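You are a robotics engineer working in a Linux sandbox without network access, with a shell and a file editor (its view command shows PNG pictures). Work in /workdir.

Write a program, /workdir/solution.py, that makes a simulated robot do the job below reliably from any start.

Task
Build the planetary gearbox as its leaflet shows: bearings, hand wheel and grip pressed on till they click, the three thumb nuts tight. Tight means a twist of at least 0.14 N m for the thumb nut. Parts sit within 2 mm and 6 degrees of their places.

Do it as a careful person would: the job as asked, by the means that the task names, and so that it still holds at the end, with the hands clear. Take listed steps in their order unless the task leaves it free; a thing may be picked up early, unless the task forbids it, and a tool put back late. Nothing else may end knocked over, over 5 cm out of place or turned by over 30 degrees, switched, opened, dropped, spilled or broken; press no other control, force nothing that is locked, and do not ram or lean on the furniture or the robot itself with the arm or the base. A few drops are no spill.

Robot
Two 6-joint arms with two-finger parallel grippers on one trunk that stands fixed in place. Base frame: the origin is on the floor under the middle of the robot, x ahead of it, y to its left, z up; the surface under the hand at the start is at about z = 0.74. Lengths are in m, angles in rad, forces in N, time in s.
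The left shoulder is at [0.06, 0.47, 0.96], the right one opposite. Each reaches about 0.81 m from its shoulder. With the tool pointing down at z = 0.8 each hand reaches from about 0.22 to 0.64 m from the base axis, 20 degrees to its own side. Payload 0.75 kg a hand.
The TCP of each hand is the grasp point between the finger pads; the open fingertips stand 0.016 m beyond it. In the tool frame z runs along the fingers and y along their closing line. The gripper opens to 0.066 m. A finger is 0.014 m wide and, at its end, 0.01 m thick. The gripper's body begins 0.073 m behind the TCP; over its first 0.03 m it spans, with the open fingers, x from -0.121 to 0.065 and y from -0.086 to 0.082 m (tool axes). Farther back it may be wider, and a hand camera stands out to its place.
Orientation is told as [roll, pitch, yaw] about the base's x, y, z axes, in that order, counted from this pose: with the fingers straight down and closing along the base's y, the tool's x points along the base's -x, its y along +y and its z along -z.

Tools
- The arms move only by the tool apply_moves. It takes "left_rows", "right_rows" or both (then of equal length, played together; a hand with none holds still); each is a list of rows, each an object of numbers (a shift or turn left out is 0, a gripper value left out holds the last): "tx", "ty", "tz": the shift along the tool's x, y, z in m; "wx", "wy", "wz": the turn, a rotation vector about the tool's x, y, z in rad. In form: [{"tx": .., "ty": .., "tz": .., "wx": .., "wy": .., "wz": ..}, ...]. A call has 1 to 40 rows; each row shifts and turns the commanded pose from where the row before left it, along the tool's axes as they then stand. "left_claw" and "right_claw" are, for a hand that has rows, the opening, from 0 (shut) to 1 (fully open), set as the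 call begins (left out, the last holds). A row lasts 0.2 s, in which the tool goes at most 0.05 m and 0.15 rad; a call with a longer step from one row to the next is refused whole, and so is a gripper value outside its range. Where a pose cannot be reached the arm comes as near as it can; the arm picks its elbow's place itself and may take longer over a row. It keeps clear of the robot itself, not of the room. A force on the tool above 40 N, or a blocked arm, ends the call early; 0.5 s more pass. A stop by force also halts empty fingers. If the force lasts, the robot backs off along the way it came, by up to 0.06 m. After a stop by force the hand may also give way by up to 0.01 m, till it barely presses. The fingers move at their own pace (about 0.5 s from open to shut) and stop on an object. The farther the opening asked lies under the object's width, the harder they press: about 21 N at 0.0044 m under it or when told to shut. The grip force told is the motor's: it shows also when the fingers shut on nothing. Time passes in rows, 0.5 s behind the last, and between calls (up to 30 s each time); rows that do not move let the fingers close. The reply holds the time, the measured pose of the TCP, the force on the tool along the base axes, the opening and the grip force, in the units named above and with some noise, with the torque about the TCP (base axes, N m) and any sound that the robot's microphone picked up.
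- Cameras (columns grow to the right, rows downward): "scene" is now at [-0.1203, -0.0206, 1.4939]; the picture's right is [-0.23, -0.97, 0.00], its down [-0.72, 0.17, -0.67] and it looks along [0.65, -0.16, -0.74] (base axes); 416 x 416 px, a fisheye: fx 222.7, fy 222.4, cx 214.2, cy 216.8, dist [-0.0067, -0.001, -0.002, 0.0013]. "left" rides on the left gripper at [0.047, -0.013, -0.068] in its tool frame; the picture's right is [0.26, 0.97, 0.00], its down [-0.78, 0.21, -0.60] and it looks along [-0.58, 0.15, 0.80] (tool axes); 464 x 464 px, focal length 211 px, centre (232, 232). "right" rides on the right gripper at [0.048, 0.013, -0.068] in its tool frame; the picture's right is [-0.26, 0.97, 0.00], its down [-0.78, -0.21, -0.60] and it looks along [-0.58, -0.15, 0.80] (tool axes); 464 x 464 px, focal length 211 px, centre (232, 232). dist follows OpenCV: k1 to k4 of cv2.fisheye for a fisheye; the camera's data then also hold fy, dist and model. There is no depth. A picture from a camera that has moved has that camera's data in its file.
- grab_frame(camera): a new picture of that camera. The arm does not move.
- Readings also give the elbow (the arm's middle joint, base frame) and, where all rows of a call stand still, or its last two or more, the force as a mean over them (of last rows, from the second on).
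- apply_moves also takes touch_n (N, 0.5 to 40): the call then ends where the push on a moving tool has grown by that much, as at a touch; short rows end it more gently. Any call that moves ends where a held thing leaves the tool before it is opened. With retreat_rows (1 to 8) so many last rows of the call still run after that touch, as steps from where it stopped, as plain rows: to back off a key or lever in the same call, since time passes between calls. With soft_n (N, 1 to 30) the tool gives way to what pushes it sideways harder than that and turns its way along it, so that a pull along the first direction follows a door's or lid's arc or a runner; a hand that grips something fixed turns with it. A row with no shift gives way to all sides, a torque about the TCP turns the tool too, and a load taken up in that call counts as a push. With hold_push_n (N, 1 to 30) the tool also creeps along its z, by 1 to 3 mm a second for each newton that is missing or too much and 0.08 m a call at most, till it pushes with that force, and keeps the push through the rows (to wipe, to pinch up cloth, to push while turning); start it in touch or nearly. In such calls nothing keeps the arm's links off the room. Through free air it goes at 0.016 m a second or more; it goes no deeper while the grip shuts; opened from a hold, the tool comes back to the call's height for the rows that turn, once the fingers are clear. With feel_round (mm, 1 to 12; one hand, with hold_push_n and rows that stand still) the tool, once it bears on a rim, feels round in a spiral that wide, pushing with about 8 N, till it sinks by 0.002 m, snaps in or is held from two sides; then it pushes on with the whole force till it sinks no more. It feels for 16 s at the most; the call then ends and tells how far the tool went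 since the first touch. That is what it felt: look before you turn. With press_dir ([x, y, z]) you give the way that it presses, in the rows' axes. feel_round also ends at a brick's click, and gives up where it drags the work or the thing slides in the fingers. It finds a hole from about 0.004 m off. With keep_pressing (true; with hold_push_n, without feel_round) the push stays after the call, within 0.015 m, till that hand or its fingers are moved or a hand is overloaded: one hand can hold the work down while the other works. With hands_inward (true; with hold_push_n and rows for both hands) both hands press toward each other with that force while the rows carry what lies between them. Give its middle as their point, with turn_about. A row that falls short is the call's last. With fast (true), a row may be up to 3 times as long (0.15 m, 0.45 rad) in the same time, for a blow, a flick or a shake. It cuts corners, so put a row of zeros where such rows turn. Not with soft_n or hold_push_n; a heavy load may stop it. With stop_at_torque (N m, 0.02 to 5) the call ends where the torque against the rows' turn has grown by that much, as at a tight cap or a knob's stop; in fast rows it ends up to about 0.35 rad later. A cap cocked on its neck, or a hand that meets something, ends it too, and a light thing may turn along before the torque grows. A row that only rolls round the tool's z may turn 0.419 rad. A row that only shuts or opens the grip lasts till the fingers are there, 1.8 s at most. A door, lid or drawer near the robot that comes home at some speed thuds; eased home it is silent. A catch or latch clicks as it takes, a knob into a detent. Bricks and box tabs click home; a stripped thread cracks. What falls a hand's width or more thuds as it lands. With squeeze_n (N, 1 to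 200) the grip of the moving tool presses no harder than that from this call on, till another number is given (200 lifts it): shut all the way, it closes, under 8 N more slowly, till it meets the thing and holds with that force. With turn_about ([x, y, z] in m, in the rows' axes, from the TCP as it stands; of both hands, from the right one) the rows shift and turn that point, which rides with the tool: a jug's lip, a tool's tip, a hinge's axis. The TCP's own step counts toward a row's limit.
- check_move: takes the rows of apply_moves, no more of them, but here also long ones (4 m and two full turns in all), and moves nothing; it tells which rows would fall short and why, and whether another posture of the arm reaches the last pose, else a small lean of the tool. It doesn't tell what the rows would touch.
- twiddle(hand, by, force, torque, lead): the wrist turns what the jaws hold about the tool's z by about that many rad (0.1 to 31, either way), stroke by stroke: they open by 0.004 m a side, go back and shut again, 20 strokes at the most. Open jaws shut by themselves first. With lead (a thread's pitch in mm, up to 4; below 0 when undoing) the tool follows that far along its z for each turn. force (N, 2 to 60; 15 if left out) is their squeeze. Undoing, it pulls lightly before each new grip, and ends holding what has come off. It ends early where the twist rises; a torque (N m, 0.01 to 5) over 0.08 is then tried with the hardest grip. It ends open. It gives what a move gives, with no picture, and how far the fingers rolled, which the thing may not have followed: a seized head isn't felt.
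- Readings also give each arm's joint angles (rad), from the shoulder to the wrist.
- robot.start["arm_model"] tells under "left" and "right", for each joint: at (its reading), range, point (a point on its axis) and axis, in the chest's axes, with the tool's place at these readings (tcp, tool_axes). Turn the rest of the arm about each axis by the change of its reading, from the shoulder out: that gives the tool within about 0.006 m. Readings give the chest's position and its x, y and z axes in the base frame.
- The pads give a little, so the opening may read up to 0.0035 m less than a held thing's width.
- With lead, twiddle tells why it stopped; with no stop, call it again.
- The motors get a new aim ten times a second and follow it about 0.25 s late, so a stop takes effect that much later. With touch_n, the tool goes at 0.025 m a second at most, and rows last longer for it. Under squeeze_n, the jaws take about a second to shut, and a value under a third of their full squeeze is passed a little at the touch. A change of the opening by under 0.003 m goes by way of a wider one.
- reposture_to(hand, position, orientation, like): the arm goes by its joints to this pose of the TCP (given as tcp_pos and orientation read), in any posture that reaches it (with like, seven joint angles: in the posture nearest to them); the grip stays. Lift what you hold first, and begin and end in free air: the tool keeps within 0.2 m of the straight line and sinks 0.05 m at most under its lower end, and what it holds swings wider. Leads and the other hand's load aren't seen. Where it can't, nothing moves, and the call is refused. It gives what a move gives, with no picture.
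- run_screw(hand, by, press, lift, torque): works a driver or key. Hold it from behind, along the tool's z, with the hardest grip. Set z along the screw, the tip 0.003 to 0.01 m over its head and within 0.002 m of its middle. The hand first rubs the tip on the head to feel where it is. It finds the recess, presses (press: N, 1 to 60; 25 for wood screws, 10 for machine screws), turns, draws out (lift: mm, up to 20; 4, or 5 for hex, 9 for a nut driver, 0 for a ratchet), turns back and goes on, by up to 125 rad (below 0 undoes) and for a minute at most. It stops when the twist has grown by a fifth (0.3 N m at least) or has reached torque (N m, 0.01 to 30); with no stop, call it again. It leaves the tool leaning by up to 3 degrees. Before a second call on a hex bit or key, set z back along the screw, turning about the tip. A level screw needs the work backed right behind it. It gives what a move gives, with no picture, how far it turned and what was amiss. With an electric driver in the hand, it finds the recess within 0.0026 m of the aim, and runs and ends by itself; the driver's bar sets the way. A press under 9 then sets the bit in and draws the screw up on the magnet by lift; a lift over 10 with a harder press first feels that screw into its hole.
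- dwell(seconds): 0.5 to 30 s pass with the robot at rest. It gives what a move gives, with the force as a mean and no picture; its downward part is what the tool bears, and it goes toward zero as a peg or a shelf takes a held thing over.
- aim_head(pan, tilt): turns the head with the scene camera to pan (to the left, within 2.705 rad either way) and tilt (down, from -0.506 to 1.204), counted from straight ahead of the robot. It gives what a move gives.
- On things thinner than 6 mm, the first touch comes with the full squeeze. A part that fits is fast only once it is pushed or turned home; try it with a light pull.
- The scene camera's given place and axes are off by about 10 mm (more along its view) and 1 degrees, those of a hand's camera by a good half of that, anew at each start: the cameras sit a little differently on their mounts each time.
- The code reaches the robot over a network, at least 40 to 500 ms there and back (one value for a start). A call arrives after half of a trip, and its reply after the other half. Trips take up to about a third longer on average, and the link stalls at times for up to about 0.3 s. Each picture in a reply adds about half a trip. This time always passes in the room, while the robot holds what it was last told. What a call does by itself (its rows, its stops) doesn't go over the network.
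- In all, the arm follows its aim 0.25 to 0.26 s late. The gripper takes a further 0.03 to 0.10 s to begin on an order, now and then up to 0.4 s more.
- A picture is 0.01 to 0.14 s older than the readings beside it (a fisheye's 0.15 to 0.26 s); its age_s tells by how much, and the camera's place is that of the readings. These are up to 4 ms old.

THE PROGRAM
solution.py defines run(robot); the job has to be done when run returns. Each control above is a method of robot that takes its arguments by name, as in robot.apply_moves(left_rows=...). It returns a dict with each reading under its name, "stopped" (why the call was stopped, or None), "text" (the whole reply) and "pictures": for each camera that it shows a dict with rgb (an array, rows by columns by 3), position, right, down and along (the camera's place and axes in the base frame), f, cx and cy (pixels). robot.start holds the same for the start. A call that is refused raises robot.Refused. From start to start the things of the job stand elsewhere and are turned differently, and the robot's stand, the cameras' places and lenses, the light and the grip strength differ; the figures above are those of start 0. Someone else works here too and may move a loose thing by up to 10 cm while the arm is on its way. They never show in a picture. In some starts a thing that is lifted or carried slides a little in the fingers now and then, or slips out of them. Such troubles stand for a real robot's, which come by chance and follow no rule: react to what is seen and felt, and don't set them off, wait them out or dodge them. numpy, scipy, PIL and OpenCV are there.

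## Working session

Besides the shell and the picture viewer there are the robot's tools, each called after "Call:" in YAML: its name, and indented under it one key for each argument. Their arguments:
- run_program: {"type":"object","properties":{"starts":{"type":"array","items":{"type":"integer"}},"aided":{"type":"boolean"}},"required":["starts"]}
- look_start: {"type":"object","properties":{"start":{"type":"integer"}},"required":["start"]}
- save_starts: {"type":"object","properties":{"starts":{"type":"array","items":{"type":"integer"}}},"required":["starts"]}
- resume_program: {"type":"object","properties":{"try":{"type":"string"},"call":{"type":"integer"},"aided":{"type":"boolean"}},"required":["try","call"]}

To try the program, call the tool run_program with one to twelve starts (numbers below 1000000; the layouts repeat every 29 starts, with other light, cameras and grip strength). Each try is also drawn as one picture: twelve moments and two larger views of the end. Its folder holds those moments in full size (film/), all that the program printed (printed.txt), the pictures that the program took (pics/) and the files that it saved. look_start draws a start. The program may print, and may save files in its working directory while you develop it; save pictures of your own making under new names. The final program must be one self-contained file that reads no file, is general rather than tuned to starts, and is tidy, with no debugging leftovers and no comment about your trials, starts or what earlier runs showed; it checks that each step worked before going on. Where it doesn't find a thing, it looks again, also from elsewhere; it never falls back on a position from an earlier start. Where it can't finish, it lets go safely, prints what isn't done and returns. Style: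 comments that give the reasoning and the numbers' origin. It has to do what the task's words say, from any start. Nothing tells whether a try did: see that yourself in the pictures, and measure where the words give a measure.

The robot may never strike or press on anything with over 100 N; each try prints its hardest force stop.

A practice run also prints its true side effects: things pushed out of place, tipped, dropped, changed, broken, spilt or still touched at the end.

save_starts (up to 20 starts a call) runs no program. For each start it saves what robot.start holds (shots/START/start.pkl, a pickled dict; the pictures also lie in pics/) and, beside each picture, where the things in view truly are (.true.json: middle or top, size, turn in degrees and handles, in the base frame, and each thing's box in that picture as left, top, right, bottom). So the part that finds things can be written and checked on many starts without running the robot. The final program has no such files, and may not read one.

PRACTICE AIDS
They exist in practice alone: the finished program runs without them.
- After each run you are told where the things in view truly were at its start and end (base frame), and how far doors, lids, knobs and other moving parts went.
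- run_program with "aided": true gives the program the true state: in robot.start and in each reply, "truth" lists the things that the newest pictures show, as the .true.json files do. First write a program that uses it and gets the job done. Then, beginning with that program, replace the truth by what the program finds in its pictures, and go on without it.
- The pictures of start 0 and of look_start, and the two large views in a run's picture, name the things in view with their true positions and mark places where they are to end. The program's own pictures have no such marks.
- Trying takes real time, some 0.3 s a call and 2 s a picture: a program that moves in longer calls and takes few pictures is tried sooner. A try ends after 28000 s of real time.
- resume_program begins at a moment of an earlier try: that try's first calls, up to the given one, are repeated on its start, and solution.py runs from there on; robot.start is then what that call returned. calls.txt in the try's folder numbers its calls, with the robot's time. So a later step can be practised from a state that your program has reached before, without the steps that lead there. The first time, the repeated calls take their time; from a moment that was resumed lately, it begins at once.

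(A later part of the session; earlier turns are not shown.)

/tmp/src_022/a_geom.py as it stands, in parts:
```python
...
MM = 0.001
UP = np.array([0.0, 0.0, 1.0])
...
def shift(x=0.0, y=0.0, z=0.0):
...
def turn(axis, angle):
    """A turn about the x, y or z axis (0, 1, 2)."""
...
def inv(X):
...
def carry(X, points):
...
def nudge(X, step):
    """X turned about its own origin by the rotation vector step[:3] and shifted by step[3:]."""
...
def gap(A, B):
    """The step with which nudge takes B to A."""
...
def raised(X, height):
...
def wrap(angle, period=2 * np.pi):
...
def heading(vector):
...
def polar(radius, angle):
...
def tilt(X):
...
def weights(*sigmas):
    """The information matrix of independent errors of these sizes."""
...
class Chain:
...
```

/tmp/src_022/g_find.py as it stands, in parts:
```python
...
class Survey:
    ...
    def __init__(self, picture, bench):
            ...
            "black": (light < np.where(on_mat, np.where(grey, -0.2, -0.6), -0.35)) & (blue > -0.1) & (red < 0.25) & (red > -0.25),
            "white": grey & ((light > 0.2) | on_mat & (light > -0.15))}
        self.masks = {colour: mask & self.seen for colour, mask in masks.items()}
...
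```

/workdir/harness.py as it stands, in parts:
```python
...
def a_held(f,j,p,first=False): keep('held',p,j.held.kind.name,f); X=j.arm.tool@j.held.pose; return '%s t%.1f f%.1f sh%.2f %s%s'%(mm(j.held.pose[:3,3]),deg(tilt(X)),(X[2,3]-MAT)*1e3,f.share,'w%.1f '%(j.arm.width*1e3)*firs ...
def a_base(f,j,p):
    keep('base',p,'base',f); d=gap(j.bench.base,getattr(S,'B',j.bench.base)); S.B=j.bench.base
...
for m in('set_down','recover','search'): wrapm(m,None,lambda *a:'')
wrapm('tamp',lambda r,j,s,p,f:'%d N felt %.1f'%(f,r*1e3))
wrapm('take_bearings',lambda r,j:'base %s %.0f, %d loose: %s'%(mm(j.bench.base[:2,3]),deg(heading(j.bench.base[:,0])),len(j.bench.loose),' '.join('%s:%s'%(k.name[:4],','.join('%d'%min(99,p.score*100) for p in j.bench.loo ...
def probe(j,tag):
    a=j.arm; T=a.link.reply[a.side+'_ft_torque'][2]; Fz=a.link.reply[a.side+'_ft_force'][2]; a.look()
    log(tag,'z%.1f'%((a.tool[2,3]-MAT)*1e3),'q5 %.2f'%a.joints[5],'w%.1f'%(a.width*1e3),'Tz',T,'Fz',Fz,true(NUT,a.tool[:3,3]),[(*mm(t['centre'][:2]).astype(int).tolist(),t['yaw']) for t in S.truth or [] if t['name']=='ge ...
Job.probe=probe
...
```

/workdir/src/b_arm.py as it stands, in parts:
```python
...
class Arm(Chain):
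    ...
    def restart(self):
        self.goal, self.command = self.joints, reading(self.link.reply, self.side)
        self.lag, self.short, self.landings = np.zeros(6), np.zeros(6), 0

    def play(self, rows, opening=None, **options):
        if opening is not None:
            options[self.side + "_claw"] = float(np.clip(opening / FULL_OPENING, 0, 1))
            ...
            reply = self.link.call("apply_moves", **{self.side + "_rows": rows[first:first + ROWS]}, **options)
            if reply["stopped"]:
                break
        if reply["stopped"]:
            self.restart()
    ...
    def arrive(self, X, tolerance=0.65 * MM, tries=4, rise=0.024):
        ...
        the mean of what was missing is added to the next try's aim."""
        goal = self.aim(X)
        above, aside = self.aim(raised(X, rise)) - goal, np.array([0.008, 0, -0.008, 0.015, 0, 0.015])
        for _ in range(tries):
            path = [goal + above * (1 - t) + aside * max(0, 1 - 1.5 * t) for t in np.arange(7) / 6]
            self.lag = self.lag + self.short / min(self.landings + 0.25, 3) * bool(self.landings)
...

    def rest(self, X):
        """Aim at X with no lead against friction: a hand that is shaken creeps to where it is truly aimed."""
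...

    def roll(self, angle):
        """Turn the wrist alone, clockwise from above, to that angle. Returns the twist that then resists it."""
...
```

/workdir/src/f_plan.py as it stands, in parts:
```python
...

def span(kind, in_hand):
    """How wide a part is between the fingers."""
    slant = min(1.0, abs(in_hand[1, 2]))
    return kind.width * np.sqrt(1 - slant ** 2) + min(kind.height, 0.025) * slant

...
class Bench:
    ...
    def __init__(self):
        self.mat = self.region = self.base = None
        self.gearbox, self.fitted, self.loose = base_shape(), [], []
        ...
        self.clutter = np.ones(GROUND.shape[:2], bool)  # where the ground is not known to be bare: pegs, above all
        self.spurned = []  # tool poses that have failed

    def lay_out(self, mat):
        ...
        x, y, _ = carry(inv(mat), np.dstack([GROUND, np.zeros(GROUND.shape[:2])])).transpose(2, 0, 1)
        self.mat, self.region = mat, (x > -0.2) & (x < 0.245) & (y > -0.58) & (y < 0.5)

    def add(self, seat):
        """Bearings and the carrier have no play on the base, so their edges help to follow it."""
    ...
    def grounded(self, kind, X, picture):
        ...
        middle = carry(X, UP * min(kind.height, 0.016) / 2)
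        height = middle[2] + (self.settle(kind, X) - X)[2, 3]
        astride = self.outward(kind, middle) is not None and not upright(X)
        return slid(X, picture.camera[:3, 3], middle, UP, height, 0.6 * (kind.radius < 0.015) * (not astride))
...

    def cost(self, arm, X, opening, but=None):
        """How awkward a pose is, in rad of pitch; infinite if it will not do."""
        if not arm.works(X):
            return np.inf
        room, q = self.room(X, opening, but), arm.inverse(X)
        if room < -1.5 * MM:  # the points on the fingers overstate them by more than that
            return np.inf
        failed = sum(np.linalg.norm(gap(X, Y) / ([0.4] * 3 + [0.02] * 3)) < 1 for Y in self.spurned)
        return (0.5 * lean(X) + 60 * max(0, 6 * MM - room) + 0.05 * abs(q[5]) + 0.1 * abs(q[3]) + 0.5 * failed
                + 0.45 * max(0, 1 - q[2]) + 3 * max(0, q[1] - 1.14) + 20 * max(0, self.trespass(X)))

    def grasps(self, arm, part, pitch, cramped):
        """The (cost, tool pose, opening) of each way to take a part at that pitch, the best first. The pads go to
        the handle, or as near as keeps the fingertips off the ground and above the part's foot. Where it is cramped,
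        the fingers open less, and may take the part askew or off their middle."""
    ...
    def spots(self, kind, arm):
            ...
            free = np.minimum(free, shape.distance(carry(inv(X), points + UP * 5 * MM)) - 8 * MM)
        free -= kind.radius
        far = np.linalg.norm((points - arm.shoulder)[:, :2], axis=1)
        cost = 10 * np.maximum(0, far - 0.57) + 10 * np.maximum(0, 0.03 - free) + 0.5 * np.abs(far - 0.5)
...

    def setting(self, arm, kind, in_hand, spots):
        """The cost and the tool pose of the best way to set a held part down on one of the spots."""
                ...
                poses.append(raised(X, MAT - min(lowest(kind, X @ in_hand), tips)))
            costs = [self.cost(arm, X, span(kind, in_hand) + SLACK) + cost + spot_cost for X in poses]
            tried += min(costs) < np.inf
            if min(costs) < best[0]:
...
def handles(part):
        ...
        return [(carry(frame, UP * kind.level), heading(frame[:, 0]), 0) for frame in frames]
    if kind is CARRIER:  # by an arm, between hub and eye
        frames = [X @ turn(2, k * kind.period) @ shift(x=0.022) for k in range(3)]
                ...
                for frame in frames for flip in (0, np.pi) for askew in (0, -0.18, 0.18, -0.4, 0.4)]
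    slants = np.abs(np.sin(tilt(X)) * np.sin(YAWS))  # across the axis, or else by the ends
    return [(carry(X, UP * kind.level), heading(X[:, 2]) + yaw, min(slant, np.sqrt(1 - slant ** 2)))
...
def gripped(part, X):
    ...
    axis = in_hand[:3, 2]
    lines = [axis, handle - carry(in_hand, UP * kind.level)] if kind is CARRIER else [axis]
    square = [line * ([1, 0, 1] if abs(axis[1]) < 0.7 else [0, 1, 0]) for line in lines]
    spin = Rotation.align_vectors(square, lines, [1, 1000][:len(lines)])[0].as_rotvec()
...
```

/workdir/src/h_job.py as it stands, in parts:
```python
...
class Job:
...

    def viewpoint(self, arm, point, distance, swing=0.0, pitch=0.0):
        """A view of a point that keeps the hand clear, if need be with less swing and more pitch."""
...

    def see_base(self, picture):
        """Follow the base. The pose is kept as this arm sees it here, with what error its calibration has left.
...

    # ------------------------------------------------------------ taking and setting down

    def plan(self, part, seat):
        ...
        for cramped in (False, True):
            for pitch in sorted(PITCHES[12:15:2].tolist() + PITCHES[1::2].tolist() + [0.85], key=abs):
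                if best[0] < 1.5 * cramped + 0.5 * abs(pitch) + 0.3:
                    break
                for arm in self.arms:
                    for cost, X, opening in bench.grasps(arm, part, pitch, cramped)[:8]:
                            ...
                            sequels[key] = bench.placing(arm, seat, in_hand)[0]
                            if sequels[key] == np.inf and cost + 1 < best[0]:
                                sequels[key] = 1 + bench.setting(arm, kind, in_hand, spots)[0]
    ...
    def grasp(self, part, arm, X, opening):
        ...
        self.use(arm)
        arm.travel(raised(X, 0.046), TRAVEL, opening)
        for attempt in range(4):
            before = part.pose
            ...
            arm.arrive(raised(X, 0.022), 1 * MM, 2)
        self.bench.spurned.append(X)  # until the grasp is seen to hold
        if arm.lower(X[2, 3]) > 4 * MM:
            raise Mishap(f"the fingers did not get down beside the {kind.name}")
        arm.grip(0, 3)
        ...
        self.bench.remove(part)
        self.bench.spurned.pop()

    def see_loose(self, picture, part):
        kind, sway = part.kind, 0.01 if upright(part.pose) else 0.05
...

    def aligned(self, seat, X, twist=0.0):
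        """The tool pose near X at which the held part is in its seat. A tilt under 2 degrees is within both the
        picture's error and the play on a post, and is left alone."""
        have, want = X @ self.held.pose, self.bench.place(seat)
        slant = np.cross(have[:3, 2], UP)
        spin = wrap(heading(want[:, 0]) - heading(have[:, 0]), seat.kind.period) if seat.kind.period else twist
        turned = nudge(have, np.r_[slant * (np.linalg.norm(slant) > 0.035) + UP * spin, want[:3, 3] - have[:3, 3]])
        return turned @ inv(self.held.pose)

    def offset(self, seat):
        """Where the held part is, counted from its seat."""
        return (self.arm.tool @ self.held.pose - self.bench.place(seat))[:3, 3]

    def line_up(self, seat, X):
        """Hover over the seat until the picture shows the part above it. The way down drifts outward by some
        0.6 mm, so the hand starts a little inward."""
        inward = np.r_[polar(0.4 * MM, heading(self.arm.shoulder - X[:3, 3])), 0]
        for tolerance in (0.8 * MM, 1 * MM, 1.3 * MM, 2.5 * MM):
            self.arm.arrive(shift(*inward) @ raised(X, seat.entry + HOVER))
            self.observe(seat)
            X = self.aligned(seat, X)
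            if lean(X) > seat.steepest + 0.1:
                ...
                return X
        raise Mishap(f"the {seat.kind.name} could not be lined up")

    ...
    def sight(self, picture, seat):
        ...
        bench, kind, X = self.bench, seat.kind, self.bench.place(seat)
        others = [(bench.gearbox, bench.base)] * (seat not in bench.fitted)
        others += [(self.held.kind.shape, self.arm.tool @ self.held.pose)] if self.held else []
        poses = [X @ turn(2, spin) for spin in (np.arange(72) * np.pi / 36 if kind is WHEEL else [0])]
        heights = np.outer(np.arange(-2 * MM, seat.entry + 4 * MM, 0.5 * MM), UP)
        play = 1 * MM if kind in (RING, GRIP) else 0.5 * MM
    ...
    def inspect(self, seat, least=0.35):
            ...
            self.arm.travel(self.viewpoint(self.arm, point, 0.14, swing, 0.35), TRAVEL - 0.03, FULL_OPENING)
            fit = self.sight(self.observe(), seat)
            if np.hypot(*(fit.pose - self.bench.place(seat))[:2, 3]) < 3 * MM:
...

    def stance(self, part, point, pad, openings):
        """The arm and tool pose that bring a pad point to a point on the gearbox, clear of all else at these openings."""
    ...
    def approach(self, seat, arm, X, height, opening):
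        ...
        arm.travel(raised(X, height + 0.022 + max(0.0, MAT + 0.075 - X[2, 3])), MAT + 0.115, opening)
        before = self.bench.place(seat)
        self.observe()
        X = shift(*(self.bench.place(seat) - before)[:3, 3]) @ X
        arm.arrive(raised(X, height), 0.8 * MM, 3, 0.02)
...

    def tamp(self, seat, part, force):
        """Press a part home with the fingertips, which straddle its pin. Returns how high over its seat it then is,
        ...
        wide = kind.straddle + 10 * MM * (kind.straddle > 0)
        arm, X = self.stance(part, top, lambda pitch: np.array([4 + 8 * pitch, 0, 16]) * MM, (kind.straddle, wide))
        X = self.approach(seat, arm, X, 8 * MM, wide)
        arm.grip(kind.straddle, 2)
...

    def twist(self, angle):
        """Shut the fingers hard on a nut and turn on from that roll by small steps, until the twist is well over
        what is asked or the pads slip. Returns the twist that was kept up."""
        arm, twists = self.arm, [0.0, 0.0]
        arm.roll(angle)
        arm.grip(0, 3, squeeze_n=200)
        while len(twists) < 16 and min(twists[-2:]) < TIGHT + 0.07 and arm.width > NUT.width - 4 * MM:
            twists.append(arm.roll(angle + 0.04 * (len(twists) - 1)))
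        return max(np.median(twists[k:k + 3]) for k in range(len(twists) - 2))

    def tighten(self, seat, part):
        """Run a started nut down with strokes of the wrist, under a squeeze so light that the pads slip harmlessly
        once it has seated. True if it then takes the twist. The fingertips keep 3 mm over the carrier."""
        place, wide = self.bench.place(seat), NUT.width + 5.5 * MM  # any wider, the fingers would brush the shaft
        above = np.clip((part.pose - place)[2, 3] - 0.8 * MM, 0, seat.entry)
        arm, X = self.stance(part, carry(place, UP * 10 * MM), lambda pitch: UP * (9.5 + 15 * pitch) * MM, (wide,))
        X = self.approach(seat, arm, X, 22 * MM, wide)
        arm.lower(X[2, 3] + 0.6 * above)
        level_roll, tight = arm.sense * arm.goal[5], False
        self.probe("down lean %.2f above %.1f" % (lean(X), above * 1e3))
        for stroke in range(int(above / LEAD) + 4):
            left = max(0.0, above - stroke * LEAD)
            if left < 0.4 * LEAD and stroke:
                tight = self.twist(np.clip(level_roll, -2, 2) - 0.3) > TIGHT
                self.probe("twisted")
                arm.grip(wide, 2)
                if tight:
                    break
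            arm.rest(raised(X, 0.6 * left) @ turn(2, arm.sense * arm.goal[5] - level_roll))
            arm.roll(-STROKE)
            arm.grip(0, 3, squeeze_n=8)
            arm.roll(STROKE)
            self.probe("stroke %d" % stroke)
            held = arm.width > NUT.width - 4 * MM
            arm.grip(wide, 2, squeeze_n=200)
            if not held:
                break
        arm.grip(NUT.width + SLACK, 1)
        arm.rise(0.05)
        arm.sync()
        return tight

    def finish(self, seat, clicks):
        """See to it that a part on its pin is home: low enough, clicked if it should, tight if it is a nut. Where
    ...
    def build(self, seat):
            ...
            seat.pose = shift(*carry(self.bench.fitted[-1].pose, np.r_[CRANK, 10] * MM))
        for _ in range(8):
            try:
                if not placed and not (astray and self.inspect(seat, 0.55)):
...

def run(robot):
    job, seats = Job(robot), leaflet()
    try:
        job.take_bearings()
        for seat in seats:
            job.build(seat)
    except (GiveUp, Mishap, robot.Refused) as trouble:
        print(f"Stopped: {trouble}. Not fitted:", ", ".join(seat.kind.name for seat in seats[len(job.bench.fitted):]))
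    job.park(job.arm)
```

```bash
cd /workdir; cat > /tmp/e.py <<'E'
from ed import *
# ---- arm
sub(B,'''        if reply["stopped"]:
            self.restart()
        elif''','''        if reply["stopped"] or "out of reach" in reply["text"]:
            self.restart()
        elif''')
between(B,'    def rest(self, X):','    def roll(self','''    def poise(self, X, angle):
        """Roll the wrist to that angle with the TCP at X; True if it ends near enough to take a nut. A hand that
        is shaken creeps to where it is aimed, so it gets no lead against friction, but half of each miss."""
        for swings in ([], [0.5 * angle - 1], [0.5 * angle - 1]):
            self.goal = np.r_[self.aim(shift(*self.bias) @ X)[:5], self.goal[5]]
            self.trend, self.lag = np.zeros(6), np.zeros(6)
            self.play(self.steps(self.goal + self.drag(self.goal), 1.0))
            for swing in swings + [angle]:
                self.roll(swing)
            miss = (X - self.tool)[:3, 3]
            self.bias = np.clip(self.bias + miss / 2, -8 * MM, 10 * MM)
            off = np.linalg.norm(miss / [2.5 * MM, 2.5 * MM, 4 * MM])
            if not 1 < off < 2.5:
                break
        return off < 1.6

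''')
sub(B,"[0.5 * angle - 1], [0.5 * angle - 1]):","[angle + 1.5], [angle + 1.5]):")
sub(B,'''        self.lag, self.short, self.landings = np.zeros(6), np.zeros(6), 0

''','''        self.lag, self.short, self.landings = np.zeros(6), np.zeros(6), 0
        self.bias = 2 * MM * UP  # a hand that is shaken mostly sinks

''')
sub(B,'''        goal = self.aim(X)
        above, aside = self.aim(raised(X, rise)) - goal, np.array([0.008, 0, -0.008, 0.015, 0, 0.015])
        for _ in range(tries):
''','''        above, aside = self.aim(raised(X, rise)) - self.aim(X), np.array([0.008, 0, -0.008, 0.015, 0, 0.015])
        for _ in range(tries):
            goal = self.aim(raised(X, 3 * MM * (not self.landings)))  # the first landing may come out too low
''')
sub(B,'''            path = [goal + above * (1 - t)''','''            path = [goal + above * (1 - t)''')
# ---- plan
sub(F,'''    slant = min(1.0, abs(in_hand[1, 2]))
''','''    if kind is CARRIER and np.hypot(*carry(inv(in_hand), PAD)[:2]) > 0.031:  # by an eye
        return 21 * MM
    slant = min(1.0, abs(in_hand[1, 2]))
''')
sub(F,'''        self.spurned = []  # tool poses that have failed
''','''        self.pegs = []  # where bearings were taken from
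        self.spurned = []  # tool poses that have failed
''')
sub(F,'''        self.mat, self.region = mat, (x > -0.2) & (x < 0.245) & (y > -0.58) & (y < 0.5)
''','''        self.mat, self.region = mat, (x > -0.2) & (x < 0.245) & (y > -0.58) & (y < 0.5)
        self.label = (x > -0.165) & (x < -0.137) & (y > 0.22) & (y < 0.342)  # printed on the mat, and white
''')
sub(F,"self.mat = self.region = self.base = None","self.mat = self.region = self.label = self.base = None")
sub(G,'''"white": grey & ((light > 0.2) | on_mat & (light > -0.15))}''','''"white": grey & ((light > 0.2) | on_mat & (light > -0.15)) & ~bench.label}''')
sub(F,'''        height = middle[2] + (self.settle(kind, X) - X)[2, 3]
''','''        lift = (self.settle(kind, X) - X)[2, 3]
        height = middle[2] + lift - kind.perch * (upright(X) and lift > kind.perch / 2)  # it may be off its peg
''')
between(F,'    def cost(self','    def grasps(self','''    def cost(self, arm, X, opening, but=None):
        """How awkward a pose is, in rad of pitch; infinite if it will not do. Under 0.8 rad at the elbow, friction
        makes the hand hunt by millimetres."""
        if not arm.works(X):
            return np.inf
        room, q = self.room(X, opening, but), arm.inverse(X)
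        if room < -1.5 * MM:  # the points on the fingers overstate them by more than that
            return np.inf
        failed = sum(np.linalg.norm(gap(X, Y) / ([0.4] * 3 + [0.02] * 3)) < 1 for Y in self.spurned)
        return (0.5 * lean(X) + 60 * max(0, 6 * MM - room) + 0.05 * abs(q[5]) + 0.1 * abs(q[3]) + 0.5 * failed
                + 0.45 * max(0, 1 - q[2]) + 2 * max(0, 0.8 - q[2]) + 3 * max(0, q[1] - 1.14)
                + 20 * max(0, self.trespass(X)) + 90 * max(0, 0.012 - off_trunk(X)))

''')
sub(F,'''def span(kind''','''def off_trunk(X):
    """How far the gripper's body, as two balls, is from the robot's own beam, which ends at x = 0.16 and z = 0.82."""
    x, _, z = carry(X, np.array([[0, 0, -0.07], [-0.114, 0, -0.1]])).T
    return (np.hypot(np.maximum(x - 0.16, 0), np.maximum(z - 0.82, 0)) - [0.085, 0.035]).min()


def span(kind''')
sub(F,'''        free -= kind.radius
''','''        for peg in self.pegs:
            free = np.minimum(free, np.linalg.norm(points - peg, axis=1) - 0.012)
        free -= kind.radius
''')
sub(F,'''            costs = [self.cost(arm, X, span(kind, in_hand) + SLACK) + cost + spot_cost for X in poses]
''','''            costs = [self.cost(arm, X, span(kind, in_hand) + SLACK) + self.raising(arm, kind, X @ in_hand)
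                     + cost + spot_cost for X in poses]
''')
sub(F,'''    def setting(self''','''    def raising(self, arm, kind, X):
        """The cost of taking a lying part up again with the hand leaning far enough over its top to stand it up."""
        if not lying(X):
            return 0.0
        poses = (hand_pose(X[:3, 3] + 0.01 * UP, heading(X[:, 2]) + flip, PITCHES[-1])
                 for flip in ((0, np.pi) if kind in (SPACER, BEARING) else (np.pi,)))
        return min(1.5, *(self.cost(arm, Y, kind.width + SLACK) for Y in poses))

    def drawing(self, arms):
        """The shift over free ground, by 4 cm at most, that brings the farthest post within easy reach (0.55 m)."""
        def cost(way):
            middles = self.base[:3, 3] + np.outer((0.5, 1), way) + UP * 5 * MM
            rim = (middles[:, None] + np.c_[polar(0.075, YAWS), 0 * YAWS]).reshape(-1, 3)
            room = min(part.kind.shape.distance(carry(inv(part.pose), rim)).min() - part.kind.perch
                       for part in self.loose if part.score > 0.55)
            posts = carry(self.base, np.c_[POSTS * MM, np.zeros(3)]) + way
            far = np.min([np.linalg.norm((posts - arm.shoulder)[:, :2], axis=1) for arm in arms], 0).max()
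            blocked = way.any() and (room < 8 * MM or self.inside(middles).min() < 0.065)
            return max(far, 0.55) + 0.1 * np.linalg.norm(way) + 0.015 * way.any() + blocked

        return min((way for way in lattice(0.04, 0.005, LEVEL) if np.linalg.norm(way) < 0.0405), key=cost)

    def setting(self''')
sub(F,'''            room = min(part.kind.shape.distance(carry(inv(part.pose), rim)).min() - part.kind.perch
                       for part in self.loose if part.score > 0.55)
''','''            room = min((part.kind.shape.distance(carry(inv(part.pose), rim)).min() for part in self.loose
                        if part.score > 0.55), default=1)
''')
between(F,'    if kind is CARRIER:  # by an arm','    slants =','''    if kind is CARRIER:  # by an arm, between hub and eye, or at need by the eye
        frames = [(X @ turn(2, k * kind.period) @ shift(x=out), flip, extra)
                  for k in range(3) for out, extra in ((0.022, 0), (0.0375, 0.21)) for flip in (0, np.pi)]
        return [(carry(frame, UP * kind.level), heading(frame[:, 0]) + flip + askew, max(abs(askew), extra))
                for frame, flip, extra in frames for askew in (0, -0.18, 0.18, -0.4, 0.4)]
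''')
sub(F,'''    lines = [axis, handle - carry(in_hand, UP * kind.level)] if kind is CARRIER else [axis]
''','''    by_arm = kind is CARRIER and span(kind, in_hand) == kind.width
    lines = [axis, handle - carry(in_hand, UP * kind.level)] if by_arm else [axis]
''')
# ---- job
between(H,'    def see_base(self','    # ------------------------------------------------------------ taking','''    def see_base(self, picture, seat=None):
        """Follow the base, which the part on a seat may hide. The pose is kept as this arm sees it here, with what
        error its calibration has left. The posts mirror their surroundings, which falsifies a single picture's yaw
        by up to a degree, so the yaw changes slowly unless a search shows clearly that the base has been moved."""
        bench, start = self.bench, level(self.bench.base, MAT)
        others = self.carried() + ([(seat.kind.shape, bench.place(seat))] if seat else [])
        trust = weights(0.002, 0.002, 0.0025 if self.held else 0.008, 3 * MM, 3 * MM, 0.4 * MM)
        fit = picture.fit(bench.gearbox, start, trust, (8, 6, 4, 3, 2, 2), others)
        trust[2, 2] = 1 / 0.03 ** 2
        for reach, spin in ((0, 0.2), (0.015, 0.3), (0.11, 1.05)):  # turned, dragged, or carried off by someone
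            if not reach:
                places, around = [level(fit.pose, fit.pose[2, 3])], STILL
            elif fit.share < 0.45:
                places = picture.search(bench.gearbox, [start], lattice(reach, reach / 30, LEVEL), 2, others)
                around = lattice(3 * MM, 1.5 * MM, LEVEL)
            else:
                break
            for X in places:
                spun = [X @ turn(2, angle) for angle in np.arange(-spin, spin, 0.025)]
                X, = picture.search(bench.gearbox, spun, around, 1, others)
                better = picture.fit(bench.gearbox, X, trust, (4, 3, 2, 2), others)
                if better.support > fit.support + 6:
                    fit = better
        if fit.share < 0.35:
            raise Mishap("the base does not show where it was")
        bench.base = level(fit.pose, fit.pose[2, 3])
        return fit

    def carried(self):
        return [(self.held.kind.shape, self.arm.tool @ self.held.pose)] if self.held else []

    def observe(self, seat=None):
        """Bring the held part and the base up to date, from a new picture."""
        picture = self.arm.look()
        if self.held:
            self.see_held(picture)
        self.see_base(picture, seat)
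        return picture

    def see_crank(self, picture, seat):
        """Bring the grip's seat up to date, since the wheel is free to turn."""
        wheel = self.bench.fitted[-1]
        fit = self.sight(picture, wheel)
        if fit.share > 0.45:
            wheel.pose = level(inv(self.bench.base) @ fit.pose, wheel.pose[2, 3])
            seat.pose = shift(*carry(inv(self.bench.base) @ fit.pose, np.r_[CRANK, 10] * MM))

''')
sub(H,'''        arm.travel(raised(X, 0.046), TRAVEL, opening)
''','''        self.bench.spurned.append(X)  # until the grasp is seen to hold
        arm.travel(raised(X, 0.046), TRAVEL, opening)
''')
sub(H,'''        self.bench.spurned.append(X)  # until the grasp is seen to hold
        if arm.lower''','''        if arm.lower''')
sub(H,'''        self.bench.spurned.pop()
''','''        self.bench.spurned.pop()
        self.bench.pegs += [part.pose[:3, 3]] * (kind is BEARING)
''')
between(H,'    def aligned(self','    def offset(self','''    def aligned(self, seat, X, twist=0.0):
        """The tool pose near X at which the held part is in its seat. A tilt under 2 degrees is within both the
        picture's error and the play on a post, and is left alone; a larger one only as far as it would stretch the arm."""
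        have, want = X @ self.held.pose, self.bench.place(seat)
        slant = np.cross(have[:3, 2], UP)
        spin = wrap(heading(want[:, 0]) - heading(have[:, 0]), seat.kind.period) if seat.kind.period else twist
        for share in (1, 0.6, 0.3, 0):
            upright_by = share * slant * (np.linalg.norm(slant) > 0.035)
            X = nudge(have, np.r_[upright_by + UP * spin, want[:3, 3] - have[:3, 3]]) @ inv(self.held.pose)
            if self.arm.reaches(raised(X, seat.entry), 0.35):
                break
        if lean(X) > seat.steepest + 0.1 or tilt(X @ self.held.pose) > 0.13:
            raise Mishap(f"the {seat.kind.name} has turned in the fingers")
        return X

''')
between(H,'        for tolerance in (0.8 * MM','        raise Mishap(f"the {seat.kind.name} could not be lined','''        for aside, askew in ((0.8, 0.04), (1, 0.04), (1.3, 0.05), (2, 0.07), (3, 0.15)):  # mm and rad, less strict each time
            self.arm.arrive(shift(*inward) @ raised(X, seat.entry + HOVER))
            self.observe()
            X = self.aligned(seat, X)
            if np.hypot(*(self.offset(seat) - inward)[:2]) < aside * MM and np.linalg.norm(gap(X, self.arm.tool)[:3]) < askew:
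                return X
''')
sub(H,'''            self.observe(seat)
            X = self.line_up''','''            picture = self.observe()
            if seat.kind is GRIP:
                self.see_crank(picture, seat)
            X = self.line_up''')
sub(H,'''        others = [(bench.gearbox, bench.base)] * (seat not in bench.fitted)
        others += [(self.held.kind.shape, self.arm.tool @ self.held.pose)] if self.held else []
        poses = [X @ turn(2, spin) for spin in (np.arange(72) * np.pi / 36 if kind is WHEEL else [0])]
''','''        others = [(bench.gearbox, bench.base)] * (seat not in bench.fitted) + self.carried()
        steps = 0 if kind is not WHEEL else 8 if seat in bench.fitted else 36  # its square looks alike every 18 steps
        poses = [X @ turn(2, step * np.pi / 36) for step in range(-steps, steps + 1)]
''')
sub(H,"fit = self.sight(self.observe(), seat)","fit = self.sight(self.observe(seat), seat)")
sub(H,'''        before = self.bench.place(seat)
        self.observe()
''','''        before = self.bench.place(seat)
        self.observe(seat)
''')
between(H,'    def twist(self','    def finish(self','''    def twist(self, angle):
        """Shut the fingers hard on a nut and turn on from that roll by small steps, until the twist is well over
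        what is asked or the pads slip. Returns the twist that was kept up."""
        arm, twists = self.arm, [0.0] * 3
        arm.grip(0, 3, squeeze_n=200)
        while len(twists) < 17 and min(twists[-2:]) < TIGHT + 0.07 and arm.width > NUT.width - 4 * MM:
            twists.append(arm.roll(angle + 0.04 * (len(twists) - 2)))
        return max(np.median(twists[k:k + 3]) for k in range(len(twists) - 2))

    def tighten(self, seat, part):
        """Run a started nut down with strokes of the wrist, under a squeeze so light that the pads slip harmlessly
        once it has seated. True if it then takes the twist. The fingertips keep midway between the carrier and the
        nut's top, 7 mm from each, and open to midway between the nut and the shaft."""
        place, wide, tight = self.bench.place(seat), NUT.width + 7 * MM, False
        above = np.clip((part.pose - place)[2, 3] - 0.8 * MM, 0, seat.entry)
        arm, X = self.stance(part, carry(place, UP * 10 * MM), lambda pitch: UP * (13 + 5 * pitch) * MM, (wide,))
        X = shift(*-self.bench.place(seat)[:3, 3]) @ X
        self.approach(seat, arm, shift(*place[:3, 3]) @ X, 19 * MM, wide)
        arm.lower((X + place)[2, 3] + 0.75 * above)
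        start = np.clip(arm.sense * arm.goal[5], -2, 1.5) - 0.3  # about where the fingers close level
        self.probe("down lean %.2f above %.1f" % (lean(X), above * 1e3))
        for stroke in range(int(above / LEAD) + 4):
            left = max(0.0, above - stroke * LEAD)
            Y = shift(*self.bench.place(seat)[:3, 3]) @ raised(X, 0.75 * left)
            if left < 0.4 * LEAD and stroke and arm.poise(Y, start):
                tight = self.twist(start) > TIGHT
                arm.grip(wide, 2)
            if tight or not arm.poise(Y, -STROKE):
                break
            arm.grip(0, 3, squeeze_n=8)
            arm.roll(STROKE)
            held = arm.width > NUT.width - 4 * MM
            arm.grip(wide, 2, squeeze_n=200)
            if not held:
                break
            self.observe(seat)
            self.probe("stroke %d" % stroke)
        arm.grip(NUT.width + SLACK, 1)
        arm.rise(0.05)
        arm.sync()
        return tight

''')
sub(H,"        for _ in range(8):\n            try:","        for _ in range(14):\n            try:")
sub(H,'''    def viewpoint(self''','''    def draw_base(self):
        """A stretched arm is too coarse for the work on the posts, so a base that stands far out is slid nearer, by
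        the post that leads the way."""
        bench, way = self.bench, self.bench.drawing(self.arms)
        if not way.any():
            return
        post = max(carry(bench.base, np.c_[POSTS, np.full(3, 35)] * MM), key=lambda post: post @ way)
        arm, X = self.stance(post, lambda pitch: PAD, (0.035,))
        X = self.approach(Part(None, inv(bench.base) @ shift(*post)), arm, X, 0.04, 0.035)
        if arm.lower(X[2, 3]) < 6 * MM:
            arm.grip(0, 3)
            start = arm.tool
            arm.glide([shift(*way * (k + 1) / 10) @ X for k in range(10)])
            bench.base = shift(*(arm.tool - start)[:2, 3]) @ bench.base
        arm.grip(0.035, 3)
        arm.rise(0.05)
        arm.travel(self.viewpoint(arm, bench.base[:3, 3], 0.2), TRAVEL, FULL_OPENING)
        self.observe()

    def viewpoint(self''')
E
PYTHONPATH=. python3 /tmp/e.py; cat mock3.py | head -120; cat both.sh
```

```text
"""dry run of the planning and motion logic with the vision stubbed out"""
import sys,json
from dev import *
import dev
src=open('mock2.py').read(); exec(src[src.index('class Mock'):src.index("k=sys.argv[1]")].replace('np.linalg.norm(w)<=.15','np.linalg.norm(w)<=(.15 if len(r)>1 else .419)'))
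TK={'sun gear':SUN,'planet gear':PLANET,'ball bearing':BEARING,'ring gear':RING,'spacer':SPACER,'three-armed carrier':CARRIER,'thumb nut':NUT,'hand wheel':WHEEL,'crank grip':GRIP}
mm=lambda v:(np.asarray(v)*1e3).round(); rng=np.random.default_rng(0); out=[]
def bearings(j):
    T=[]
    for t in pickle.load(open(f'runs/019_start{k_}/log.pkl','rb'))[2]:
        if not any(u['name']==t['name'] and np.linalg.norm(np.subtract(u['centre'],t['centre']))<.005 for u in T): T.append(t)
    b=j.bench; g=lambda n:[t for t in T if t['name']==n][0]; t=g('gearbox base'); b.base=shift(*t['centre'][:2],MAT)@turn(2,np.radians(t['yaw']+90))
    t=g('gearbox kit board'); b.lay_out(shift(*t['centre'][:2],MAT)@turn(2,np.radians(t['yaw']+90))); b.clutter[:]=False; j.arm=j.arms[0]
    for t in T:
        if t['name'] in TK:
            k=TK[t['name']]; o=b.outward(k,np.array(t['centre'])); y=o if o is not None and 3<t['tilt']<60 else rng.uniform(0,6.28)
            X=shift(*t['centre'])@turn(2,y)@turn(1,np.radians(t['tilt']))@shift(z=-t['size'][2]/2); b.loose.append(Part(k,b.settle(k,X)))
    for k in KINDS:
        for _ in range(k.count-sum(p.kind is k for p in b.loose)): b.loose.append(Part(k,shift(*b.spots(k,j.arms[1])[0][1])))
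Job.take_bearings=bearings; dev.note=lambda *a:None; dev.locate=lambda p,part,b:Fit(part.pose,0,1,1); Arm.look=lambda a:None; Arm.drag=lambda a,q:0*q
Job.see_held=Job.see_base=Job.see_loose=Job.probe=lambda *a,**k:None; Bench.grounded=lambda b,k,X,p:X
def sight(j,p,s): j.link.clicks+=getattr(s,'n',0); s.n=1; return Fit(j.bench.place(s),0,1,1)
Job.sight=sight; Job.twist=lambda j,a:(j.arm.roll(a),1)[1]
_plan=Job.plan
def plan(j,p,s):
    c=time.process_time()
    try: a,X,w=_plan(j,p,s)
    except Mishap:
        b=j.bench; print(p.kind.name,carry(inv(b.mat),p.middle),p.pose[:3,2],'near',[(q.kind.name,mm(q.middle-p.middle)) for q in b.loose if np.linalg.norm(q.middle-p.middle)<.07],[[len(b.grasps(a,p,x,True)) for x in PITCHES[1::3]] for a in j.arms]); raise
    c=time.process_time()-c; out.append('%s%s%s%s%s%s'%(p.kind.name[-4:],'/t%d'%np.degrees(tilt(p.pose)) if tilt(p.pose)>.1 else '',a.side[0].upper(),'%.2f'%lean(X) if lean(X)>.01 else '','(%.0fs)'%c if c>2 else '','!%.0f'%(j.bench.trespass(X)*1e3) if j.bench.trespass(X)>.005 else '')); return a,X,w
Job.plan=plan; _sd=Job.set_down
def sd(j,s):
    _sd(j,s); p=j.bench.loose[-1]; t=tilt(p.pose); out[-1]+='>%.2f,%.2f t%d'%(*p.pose[:2,3],np.degrees(t))
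    if min(t,np.pi-t)<.4: p.pose=level(p.pose,MAT)
Job.set_down=sd
if os.environ.get('X'): exec(os.environ['X'])
for k_ in sys.argv[1:]:
    k=k_; m=Mock(k); rng=np.random.default_rng(int(k)+int(os.environ.get('SEED',0))); out.clear(); c=time.process_time()
    try: dev.run(m)
    except Exception: print(traceback.format_exc()[-600:]); break
    print(k,'t%.0f cpu%.0f'%(m.t,time.process_time()-c),' '.join(o for o in out if len(o)>5))
export OMP_NUM_THREADS=1 OPENBLAS_NUM_THREADS=1 OPENCV_FOR_THREADS_NUM=1
python3 $1 1 3 4 5 6 9 > /tmp/o1 2>&1 & python3 $1 10 12 14 15 17 19 >/tmp/o2 2>&1; wait; cat /tmp/o1 /tmp/o2 | tr -d "'" | cut -c1-${2:-300}
```

```bash
cd /workdir; cat > /tmp/e.py <<'E'
from ed import *
between(H,'    def stance(self','    def tamp(self','''    def stance(self, point, pad, openings, part=None):
        """The arm and tool pose that bring a pad point to a point on the gearbox, clear of all else, and of a part
        that waits on its pin, at these openings."""
        bench, loose = self.bench, self.bench.loose
        bench.loose = loose + ([Part(part.kind, part.pose)] if part else [])
        stiffness = 3 if part and part.kind is NUT else 0
        ways = [(sum(bench.cost(arm, raised(X, 6 * MM), opening) for opening in openings) + 0.3 * (arm is not self.arm)
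                 + 0.02 * np.linalg.norm(gap(X, arm.tool)[:3]) + stiffness * pitch, arm, X)
                for arm in self.arms for least in [needed_pitch(arm, point)]
                for pitch in np.arange(0, min(0.5, least + 0.22), 0.05) for yaw in YAWS[::2]
                for X in [hand_pose(point, yaw, pitch) @ shift(*-pad(pitch))]]
        bench.loose = loose
        cost, arm, X = min(ways, key=lambda way: way[0])
        if cost == np.inf:
            raise Mishap("no hand can get at the gearbox")
        return arm, X

    def track(self, X, seat):
        """A tool pose on the gearbox, shifted along with the base as a new picture shows it."""
        pad, before = carry(X, AXIS_PAD), self.bench.base
        self.observe(seat)
        return shift(*(carry(self.bench.base @ inv(before), pad) - pad)) @ X

    def approach(self, arm, X, height, opening, seat=None):
        """Hover that high over a tool pose on the gearbox; returns the pose as the base then shows."""
        self.use(arm)
        arm.travel(raised(X, height + 0.022 + max(0.0, MAT + 0.075 - X[2, 3])), MAT + 0.115, opening)
        X = self.track(X, seat)
        arm.arrive(raised(X, height), 0.8 * MM, 3, 0.02)
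        return X

''')
sub(H,'''self.stance(part, top, lambda pitch: np.array([4 + 8 * pitch, 0, 16]) * MM, (kind.straddle, wide))
        X = self.approach(seat, arm, X, 8 * MM, wide)''','''self.stance(top, lambda pitch: np.array([4 + 8 * pitch, 0, 16]) * MM, (kind.straddle, wide), part)
        X = self.approach(arm, X, 8 * MM, wide, seat)''')
between(H,'        arm, X = self.stance(part, carry(place','        start = np.clip(arm.sense','''        arm, X = self.stance(carry(place, UP * 10 * MM), lambda pitch: UP * (13 + 5 * pitch) * MM, (wide,), part)
        X = self.approach(arm, X, 19 * MM, wide, seat)
        arm.lower(X[2, 3] + 0.75 * above)
''')
sub(H,'''            Y = shift(*self.bench.place(seat)[:3, 3]) @ raised(X, 0.75 * left)
            if left < 0.4 * LEAD and stroke and arm.poise(Y, start):''','''            if left < 0.4 * LEAD and stroke and arm.poise(X, start):''')
sub(H,"if tight or not arm.poise(Y, -STROKE):","if tight or not arm.poise(raised(X, 0.75 * left), -STROKE):")
sub(H,'''            self.observe(seat)
            self.probe("stroke''','''            X = self.track(X, seat)
            self.probe("stroke''')
sub(H,'''        arm, X = self.stance(post, lambda pitch: PAD, (0.035,))
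        X = self.approach(Part(None, inv(bench.base) @ shift(*post)), arm, X, 0.04, 0.035)''','''        arm, X = self.stance(post, lambda pitch: PAD, (0.035,))
        X = self.approach(arm, X, 0.04, 0.035)''')
between(H,'def run(robot):','    job.park(job.arm)','''def run(robot):
    job, seats = Job(robot), leaflet()
    try:
        job.take_bearings()
        try:
            job.draw_base()
        except Mishap as mishap:
            print(mishap)
            job.recover(seats[0])
        for seat in seats:
            job.build(seat)
    except (GiveUp, Mishap, robot.Refused) as trouble:
        print(f"Stopped: {trouble}. Not fitted:", ", ".join(seat.kind.name for seat in seats[len(job.bench.fitted):]))
''')
f='harness.py'
sub(f,"def a_base(f,j,p):","def a_base(f,j,p,seat=None):")
sub(f,"Fz=a.link.reply[a.side+'_ft_force'][2]; a.look()","Fz=a.link.reply[a.side+'_ft_force'][2]\n    if not tag.startswith('stroke'): a.look()")
sub(f,"wrapm('tamp',","wrapm('poise',lambda r,a,X,an:'%s %s bias %s'%(r,mm((a.tool-X)[:3,3]),mm(a.bias)),owner=Arm); wrapm('drawing',lambda r,b,a:str(mm(r)),owner=Bench); wrapm('draw_base',lambda r,j:'%s %.0f'%(mm(j.bench.base[:2,3]),deg(heading(j.bench.base[:,0]))))\nwrapm('tamp',")
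sub('mock3.py',"Job.set_down=sd","Job.set_down=sd; _dr=Bench.drawing\ndef dr(b,a):\n    w=_dr(b,a); out.append('draw%d,%d'%tuple(mm(w[:2]))); return w\nBench.drawing=dr; _st=Job.stance\ndef st(j,p,pad,o,part=None):\n    a,X=_st(j,p,pad,o,part)\n    if part and part.kind is NUT: out.append('N%.2f/%.2f'%(lean(X),a.inverse(X)[2]))\n    return a,X\nJob.stance=st")
sub('mock3.py',"Job.see_held=Job.see_base=","Job.see_crank=Job.see_held=Job.see_base=")
E
PYTHONPATH=. python3 /tmp/e.py; sed -i 's/^def bearings(j):/def bearings(j):/' mock3.py; time SEED=1 sh both.sh mock3.py 520; python3 t_c.py | sed 's/np.float64//g' | sed -n 2,13p
```

```text
1 t912 cpu28 draw0,0 gear/t19R0.30 gear/t14R ringR0.20 acerL0.30 acerR0.20 N0.00/1.32  nut/t48L0.80(6s) N0.00/0.86  nutL0.50(6s)>0.43,0.13 t0 N0.00/1.25
3 t988 cpu44 draw-20,35 gear/t19L gearR0.20 gear/t15R gear/t21R0.30 ringR0.20 ringR0.20 acerR0.20 acerR0.20 rierL0.30 ringR0.10 N0.00/1.04 N0.00/1.43 N0.00/1.08 acer/t90R0.85(24s)>0.31,-0.04 t9 acerL0.05 gripR0.40
4 t1159 cpu86 draw-25,25 gearR0.50>0.36,-0.02 t0 gearL0.05 gear/t22R(8s) gear/t15R ringL0.50(5s) ringR0.50(4s)>0.35,-0.01 t0 ringR0.20 acerR0.50(7s)>0.38,-0.02 t0 acerL0.05 acerR0.50(7s)>0.38,-0.02 t0 acerL0.05 acerR0.20 rierL0.70>0.56,0.27 t0 ringR0.40(5s) N0.00/1.04 N0.00/1.45 N0.00/1.13 acer/t90L0.85(27s)>0.47,0.19 t9 gripR0.50>0.38,-0.02 t0 gripL0.05
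5 t930 cpu62 draw0,0 gearL0.15 gearR0.05 gear/t19R ringR0.10 acerR0.30 acerR0.10 N0.00/1.25 N0.00/0.77 N0.00/1.22 acer/t90R0.50(45s)>0.45,0.15 t12 heelL0.40
6 t1000 cpu36 draw0,0 gearR0.30(2s) gear/t17L0.05 gear/t17R0.10 gear/t19R ringR0.40(3s) ringR0.30(3s) ringR0.10 acerL0.30 acerR0.70(3s)>0.45,0.05 t0 acerR0.30 rierL0.40 ringR0.30(3s) N0.00/1.42 N0.00/1.69  nutL0.05 N0.00/1.36 acerR0.30(2s) gripR0.30(4s)
9 t1023 cpu97 draw-20,25 gear/t18L0.30 gearR0.30 ringR0.30(3s) ringR0.30(3s) acerR0.30(4s) acerR0.30(3s) rierL0.50 ringR0.20 N0.00/1.04  nut/t48L0.05(7s)>0.52,0.26 t2 N0.00/1.43  nutL0.30 N0.00/1.08 acer/t90R0.80(5s)>0.31,-0.05 t90 acer/t90L0.85(50s)>0.47,0.19 t9 gripR0.20(4s)
10 t949 cpu30 draw-5,40 gear/t22L gearR0.40 gear/t17R ringR0.30(3s) ringR0.30(3s) acerL0.20 rierR0.40 ringR0.20 N0.00/0.88  nut/t50L0.20(7s)>0.49,0.22 t8 N0.00/1.34 N0.00/0.90 acerR0.30 heelL0.15
12 t1041 cpu21 draw0,0 gear/t18L gearR0.50 gear/t17R gearR0.30 ringR0.30(4s) ringR0.10 acerL0.50 acerL0.80>0.55,0.35 t0 acerL0.70!6>0.53,0.30 t0 ringR0.20 N0.00/1.42 N0.00/1.36 N0.00/1.02 acerL0.70>0.53,0.31 t0 gripR0.40
14 t1095 cpu56 draw0,0 gearL0.50 gearR0.50(3s)>0.38,0.04 t0 gearR(3s)>0.38,0.00 t0 ringL0.10 ringL0.30(2s) ringR(3s)>0.37,-0.01 t0 acerL0.40(4s) acerR0.50 rierL0.10 ringR(6s)>0.35,0.02 t0  nut/t10L0.10 N0.00/1.26  nut/t34L0.50(2s) N0.00/1.62  nut/t90L0.50(5s)>0.55,0.36 t12 N0.00/1.39 acerR0.10(9s)>0.40,0.02 t0 gripR0.80(3s)>0.41,0.03 t0
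15 t972 cpu23 draw0,0 gearL0.40 gear/t22L0.80>0.34,0.04 t17 ringL0.20 acerL0.20 acerL0.50(2s) acerL0.50 ringL0.40  nut/t10L0.15 N0.00/1.65 N0.00/1.94  nut/t36L0.10>0.33,0.05 t1 N0.00/1.75 acerR>0.32,0.02 t0 gripL0.10
17 t1107 cpu86 draw-20,35 gearR0.40(3s) gearR0.40 gearR0.05(5s)>0.36,-0.03 t0 gearL0.05 ringR0.40(4s) ringR0.30(4s) ringR(7s)>0.36,-0.02 t0 ringL0.05 acerL0.50>0.54,0.33 t0 acerR0.30(3s) acerR0.50(5s) rierR0.60(3s)>0.39,-0.10 t0 rierL0.30(6s) ringR0.40(6s) N0.00/1.29 N0.00/0.78  nutL0.50>0.55,0.34 t0 N0.00/1.16 acer/t90L0.85(25s)>0.47,0.19 t9 gripL0.40
19 t960 cpu63 draw-25,25 gearR0.50(4s) gearR0.50(4s) gear/t21R0.10 ringL0.50(6s) ringR0.50(7s) ringR0.20 acerR0.50(8s) acerR0.50 rierL0.40 ringR0.40(6s) N0.00/1.04 N0.00/1.45  nut/t10L0.15 N0.00/1.13 acerR0.50(6s) gripR0.50(8s)
0.4 left 0 []
0.4 right 0 []
0.5 left 0 []
0.5 right 0 []
0.6 left 0 []
0.6 right 0 []
0.7 left 0 []
0.7 right 1 [(1.85), (1.94), (2.11)]
0.8 left 1 []
0.8 right 2 []
0.85 left 1 []
0.85 right 2 []
real	6m1.255s
user	10m31.270s
sys	0m1.091s
```

```bash
cd /workdir; cat > /tmp/e.py <<'E'
from ed import *
sub(H,'''            for pitch in sorted(PITCHES[12:15:2].tolist() + PITCHES[1::2].tolist() + [0.85], key=abs):
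                if best[0] < 1.5 * cramped + 0.5 * abs(pitch) + 0.3:
                    break
''','''            for pitch in sorted([*PITCHES[1::2], 0.05, 0.15, 0.85], key=abs, reverse=lying(part.pose)):
                if best[0] < 1.5 * cramped + 0.5 * abs(pitch) + 0.3:
                    continue
''')
sub(H,"if sequels[key] == np.inf and cost + 1 < best[0]:","if sequels[key] == np.inf and cost + 1 + righting(kind, in_hand)[0] < best[0]:")
sub(H,"reverse=lying(part.pose))","reverse=bool(lying(part.pose)))")
sub(F,'''            costs = [self.cost(arm, X, span(kind, in_hand) + SLACK) + self.raising(arm, kind, X @ in_hand)
                     + cost + spot_cost for X in poses]
''','''            costs = [self.cost(arm, X, span(kind, in_hand) + SLACK) + cost + spot_cost for X in poses]
            costs = [c + (c < best[0] and self.raising(arm, kind, X @ in_hand)) for c, X in zip(costs, poses)]
''')
E
PYTHONPATH=. python3 /tmp/e.py; export OMP_NUM_THREADS=1; (SEED=1 python3 mock3.py 5 | cut -c1-400) & SEED=1 python3 mock3.py 9 | cut -c1-500; wait; cat solution.py
```

```text
5 t930 cpu21 draw0,0 gearL0.15 gearR0.05 gear/t19R ringR0.10 acerR0.30 acerR0.10 N0.00/1.25 N0.00/0.77 N0.00/1.22 acer/t90R0.50(7s)>0.45,0.15 t12 heelL0.40
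9 t1023 cpu45 draw-20,25 gear/t18L0.30 gearR0.30 ringR0.30(3s) ringR0.30(2s) acerR0.30(3s) acerR0.30(3s) rierL0.50 ringR0.20 N0.00/1.04  nut/t48L0.05(3s)>0.52,0.26 t2 N0.00/1.43  nutL0.30 N0.00/1.08 acer/t90R0.80>0.31,-0.05 t90 acer/t90L0.85(10s)>0.47,0.19 t9 gripR0.20(4s)
import sys; sys.path.insert(0,'/workdir')
from harness import *
def run(robot): main(robot)
```

```bash
cd /workdir; cp -r src /tmp/src_024
```

```text
(no output)
```

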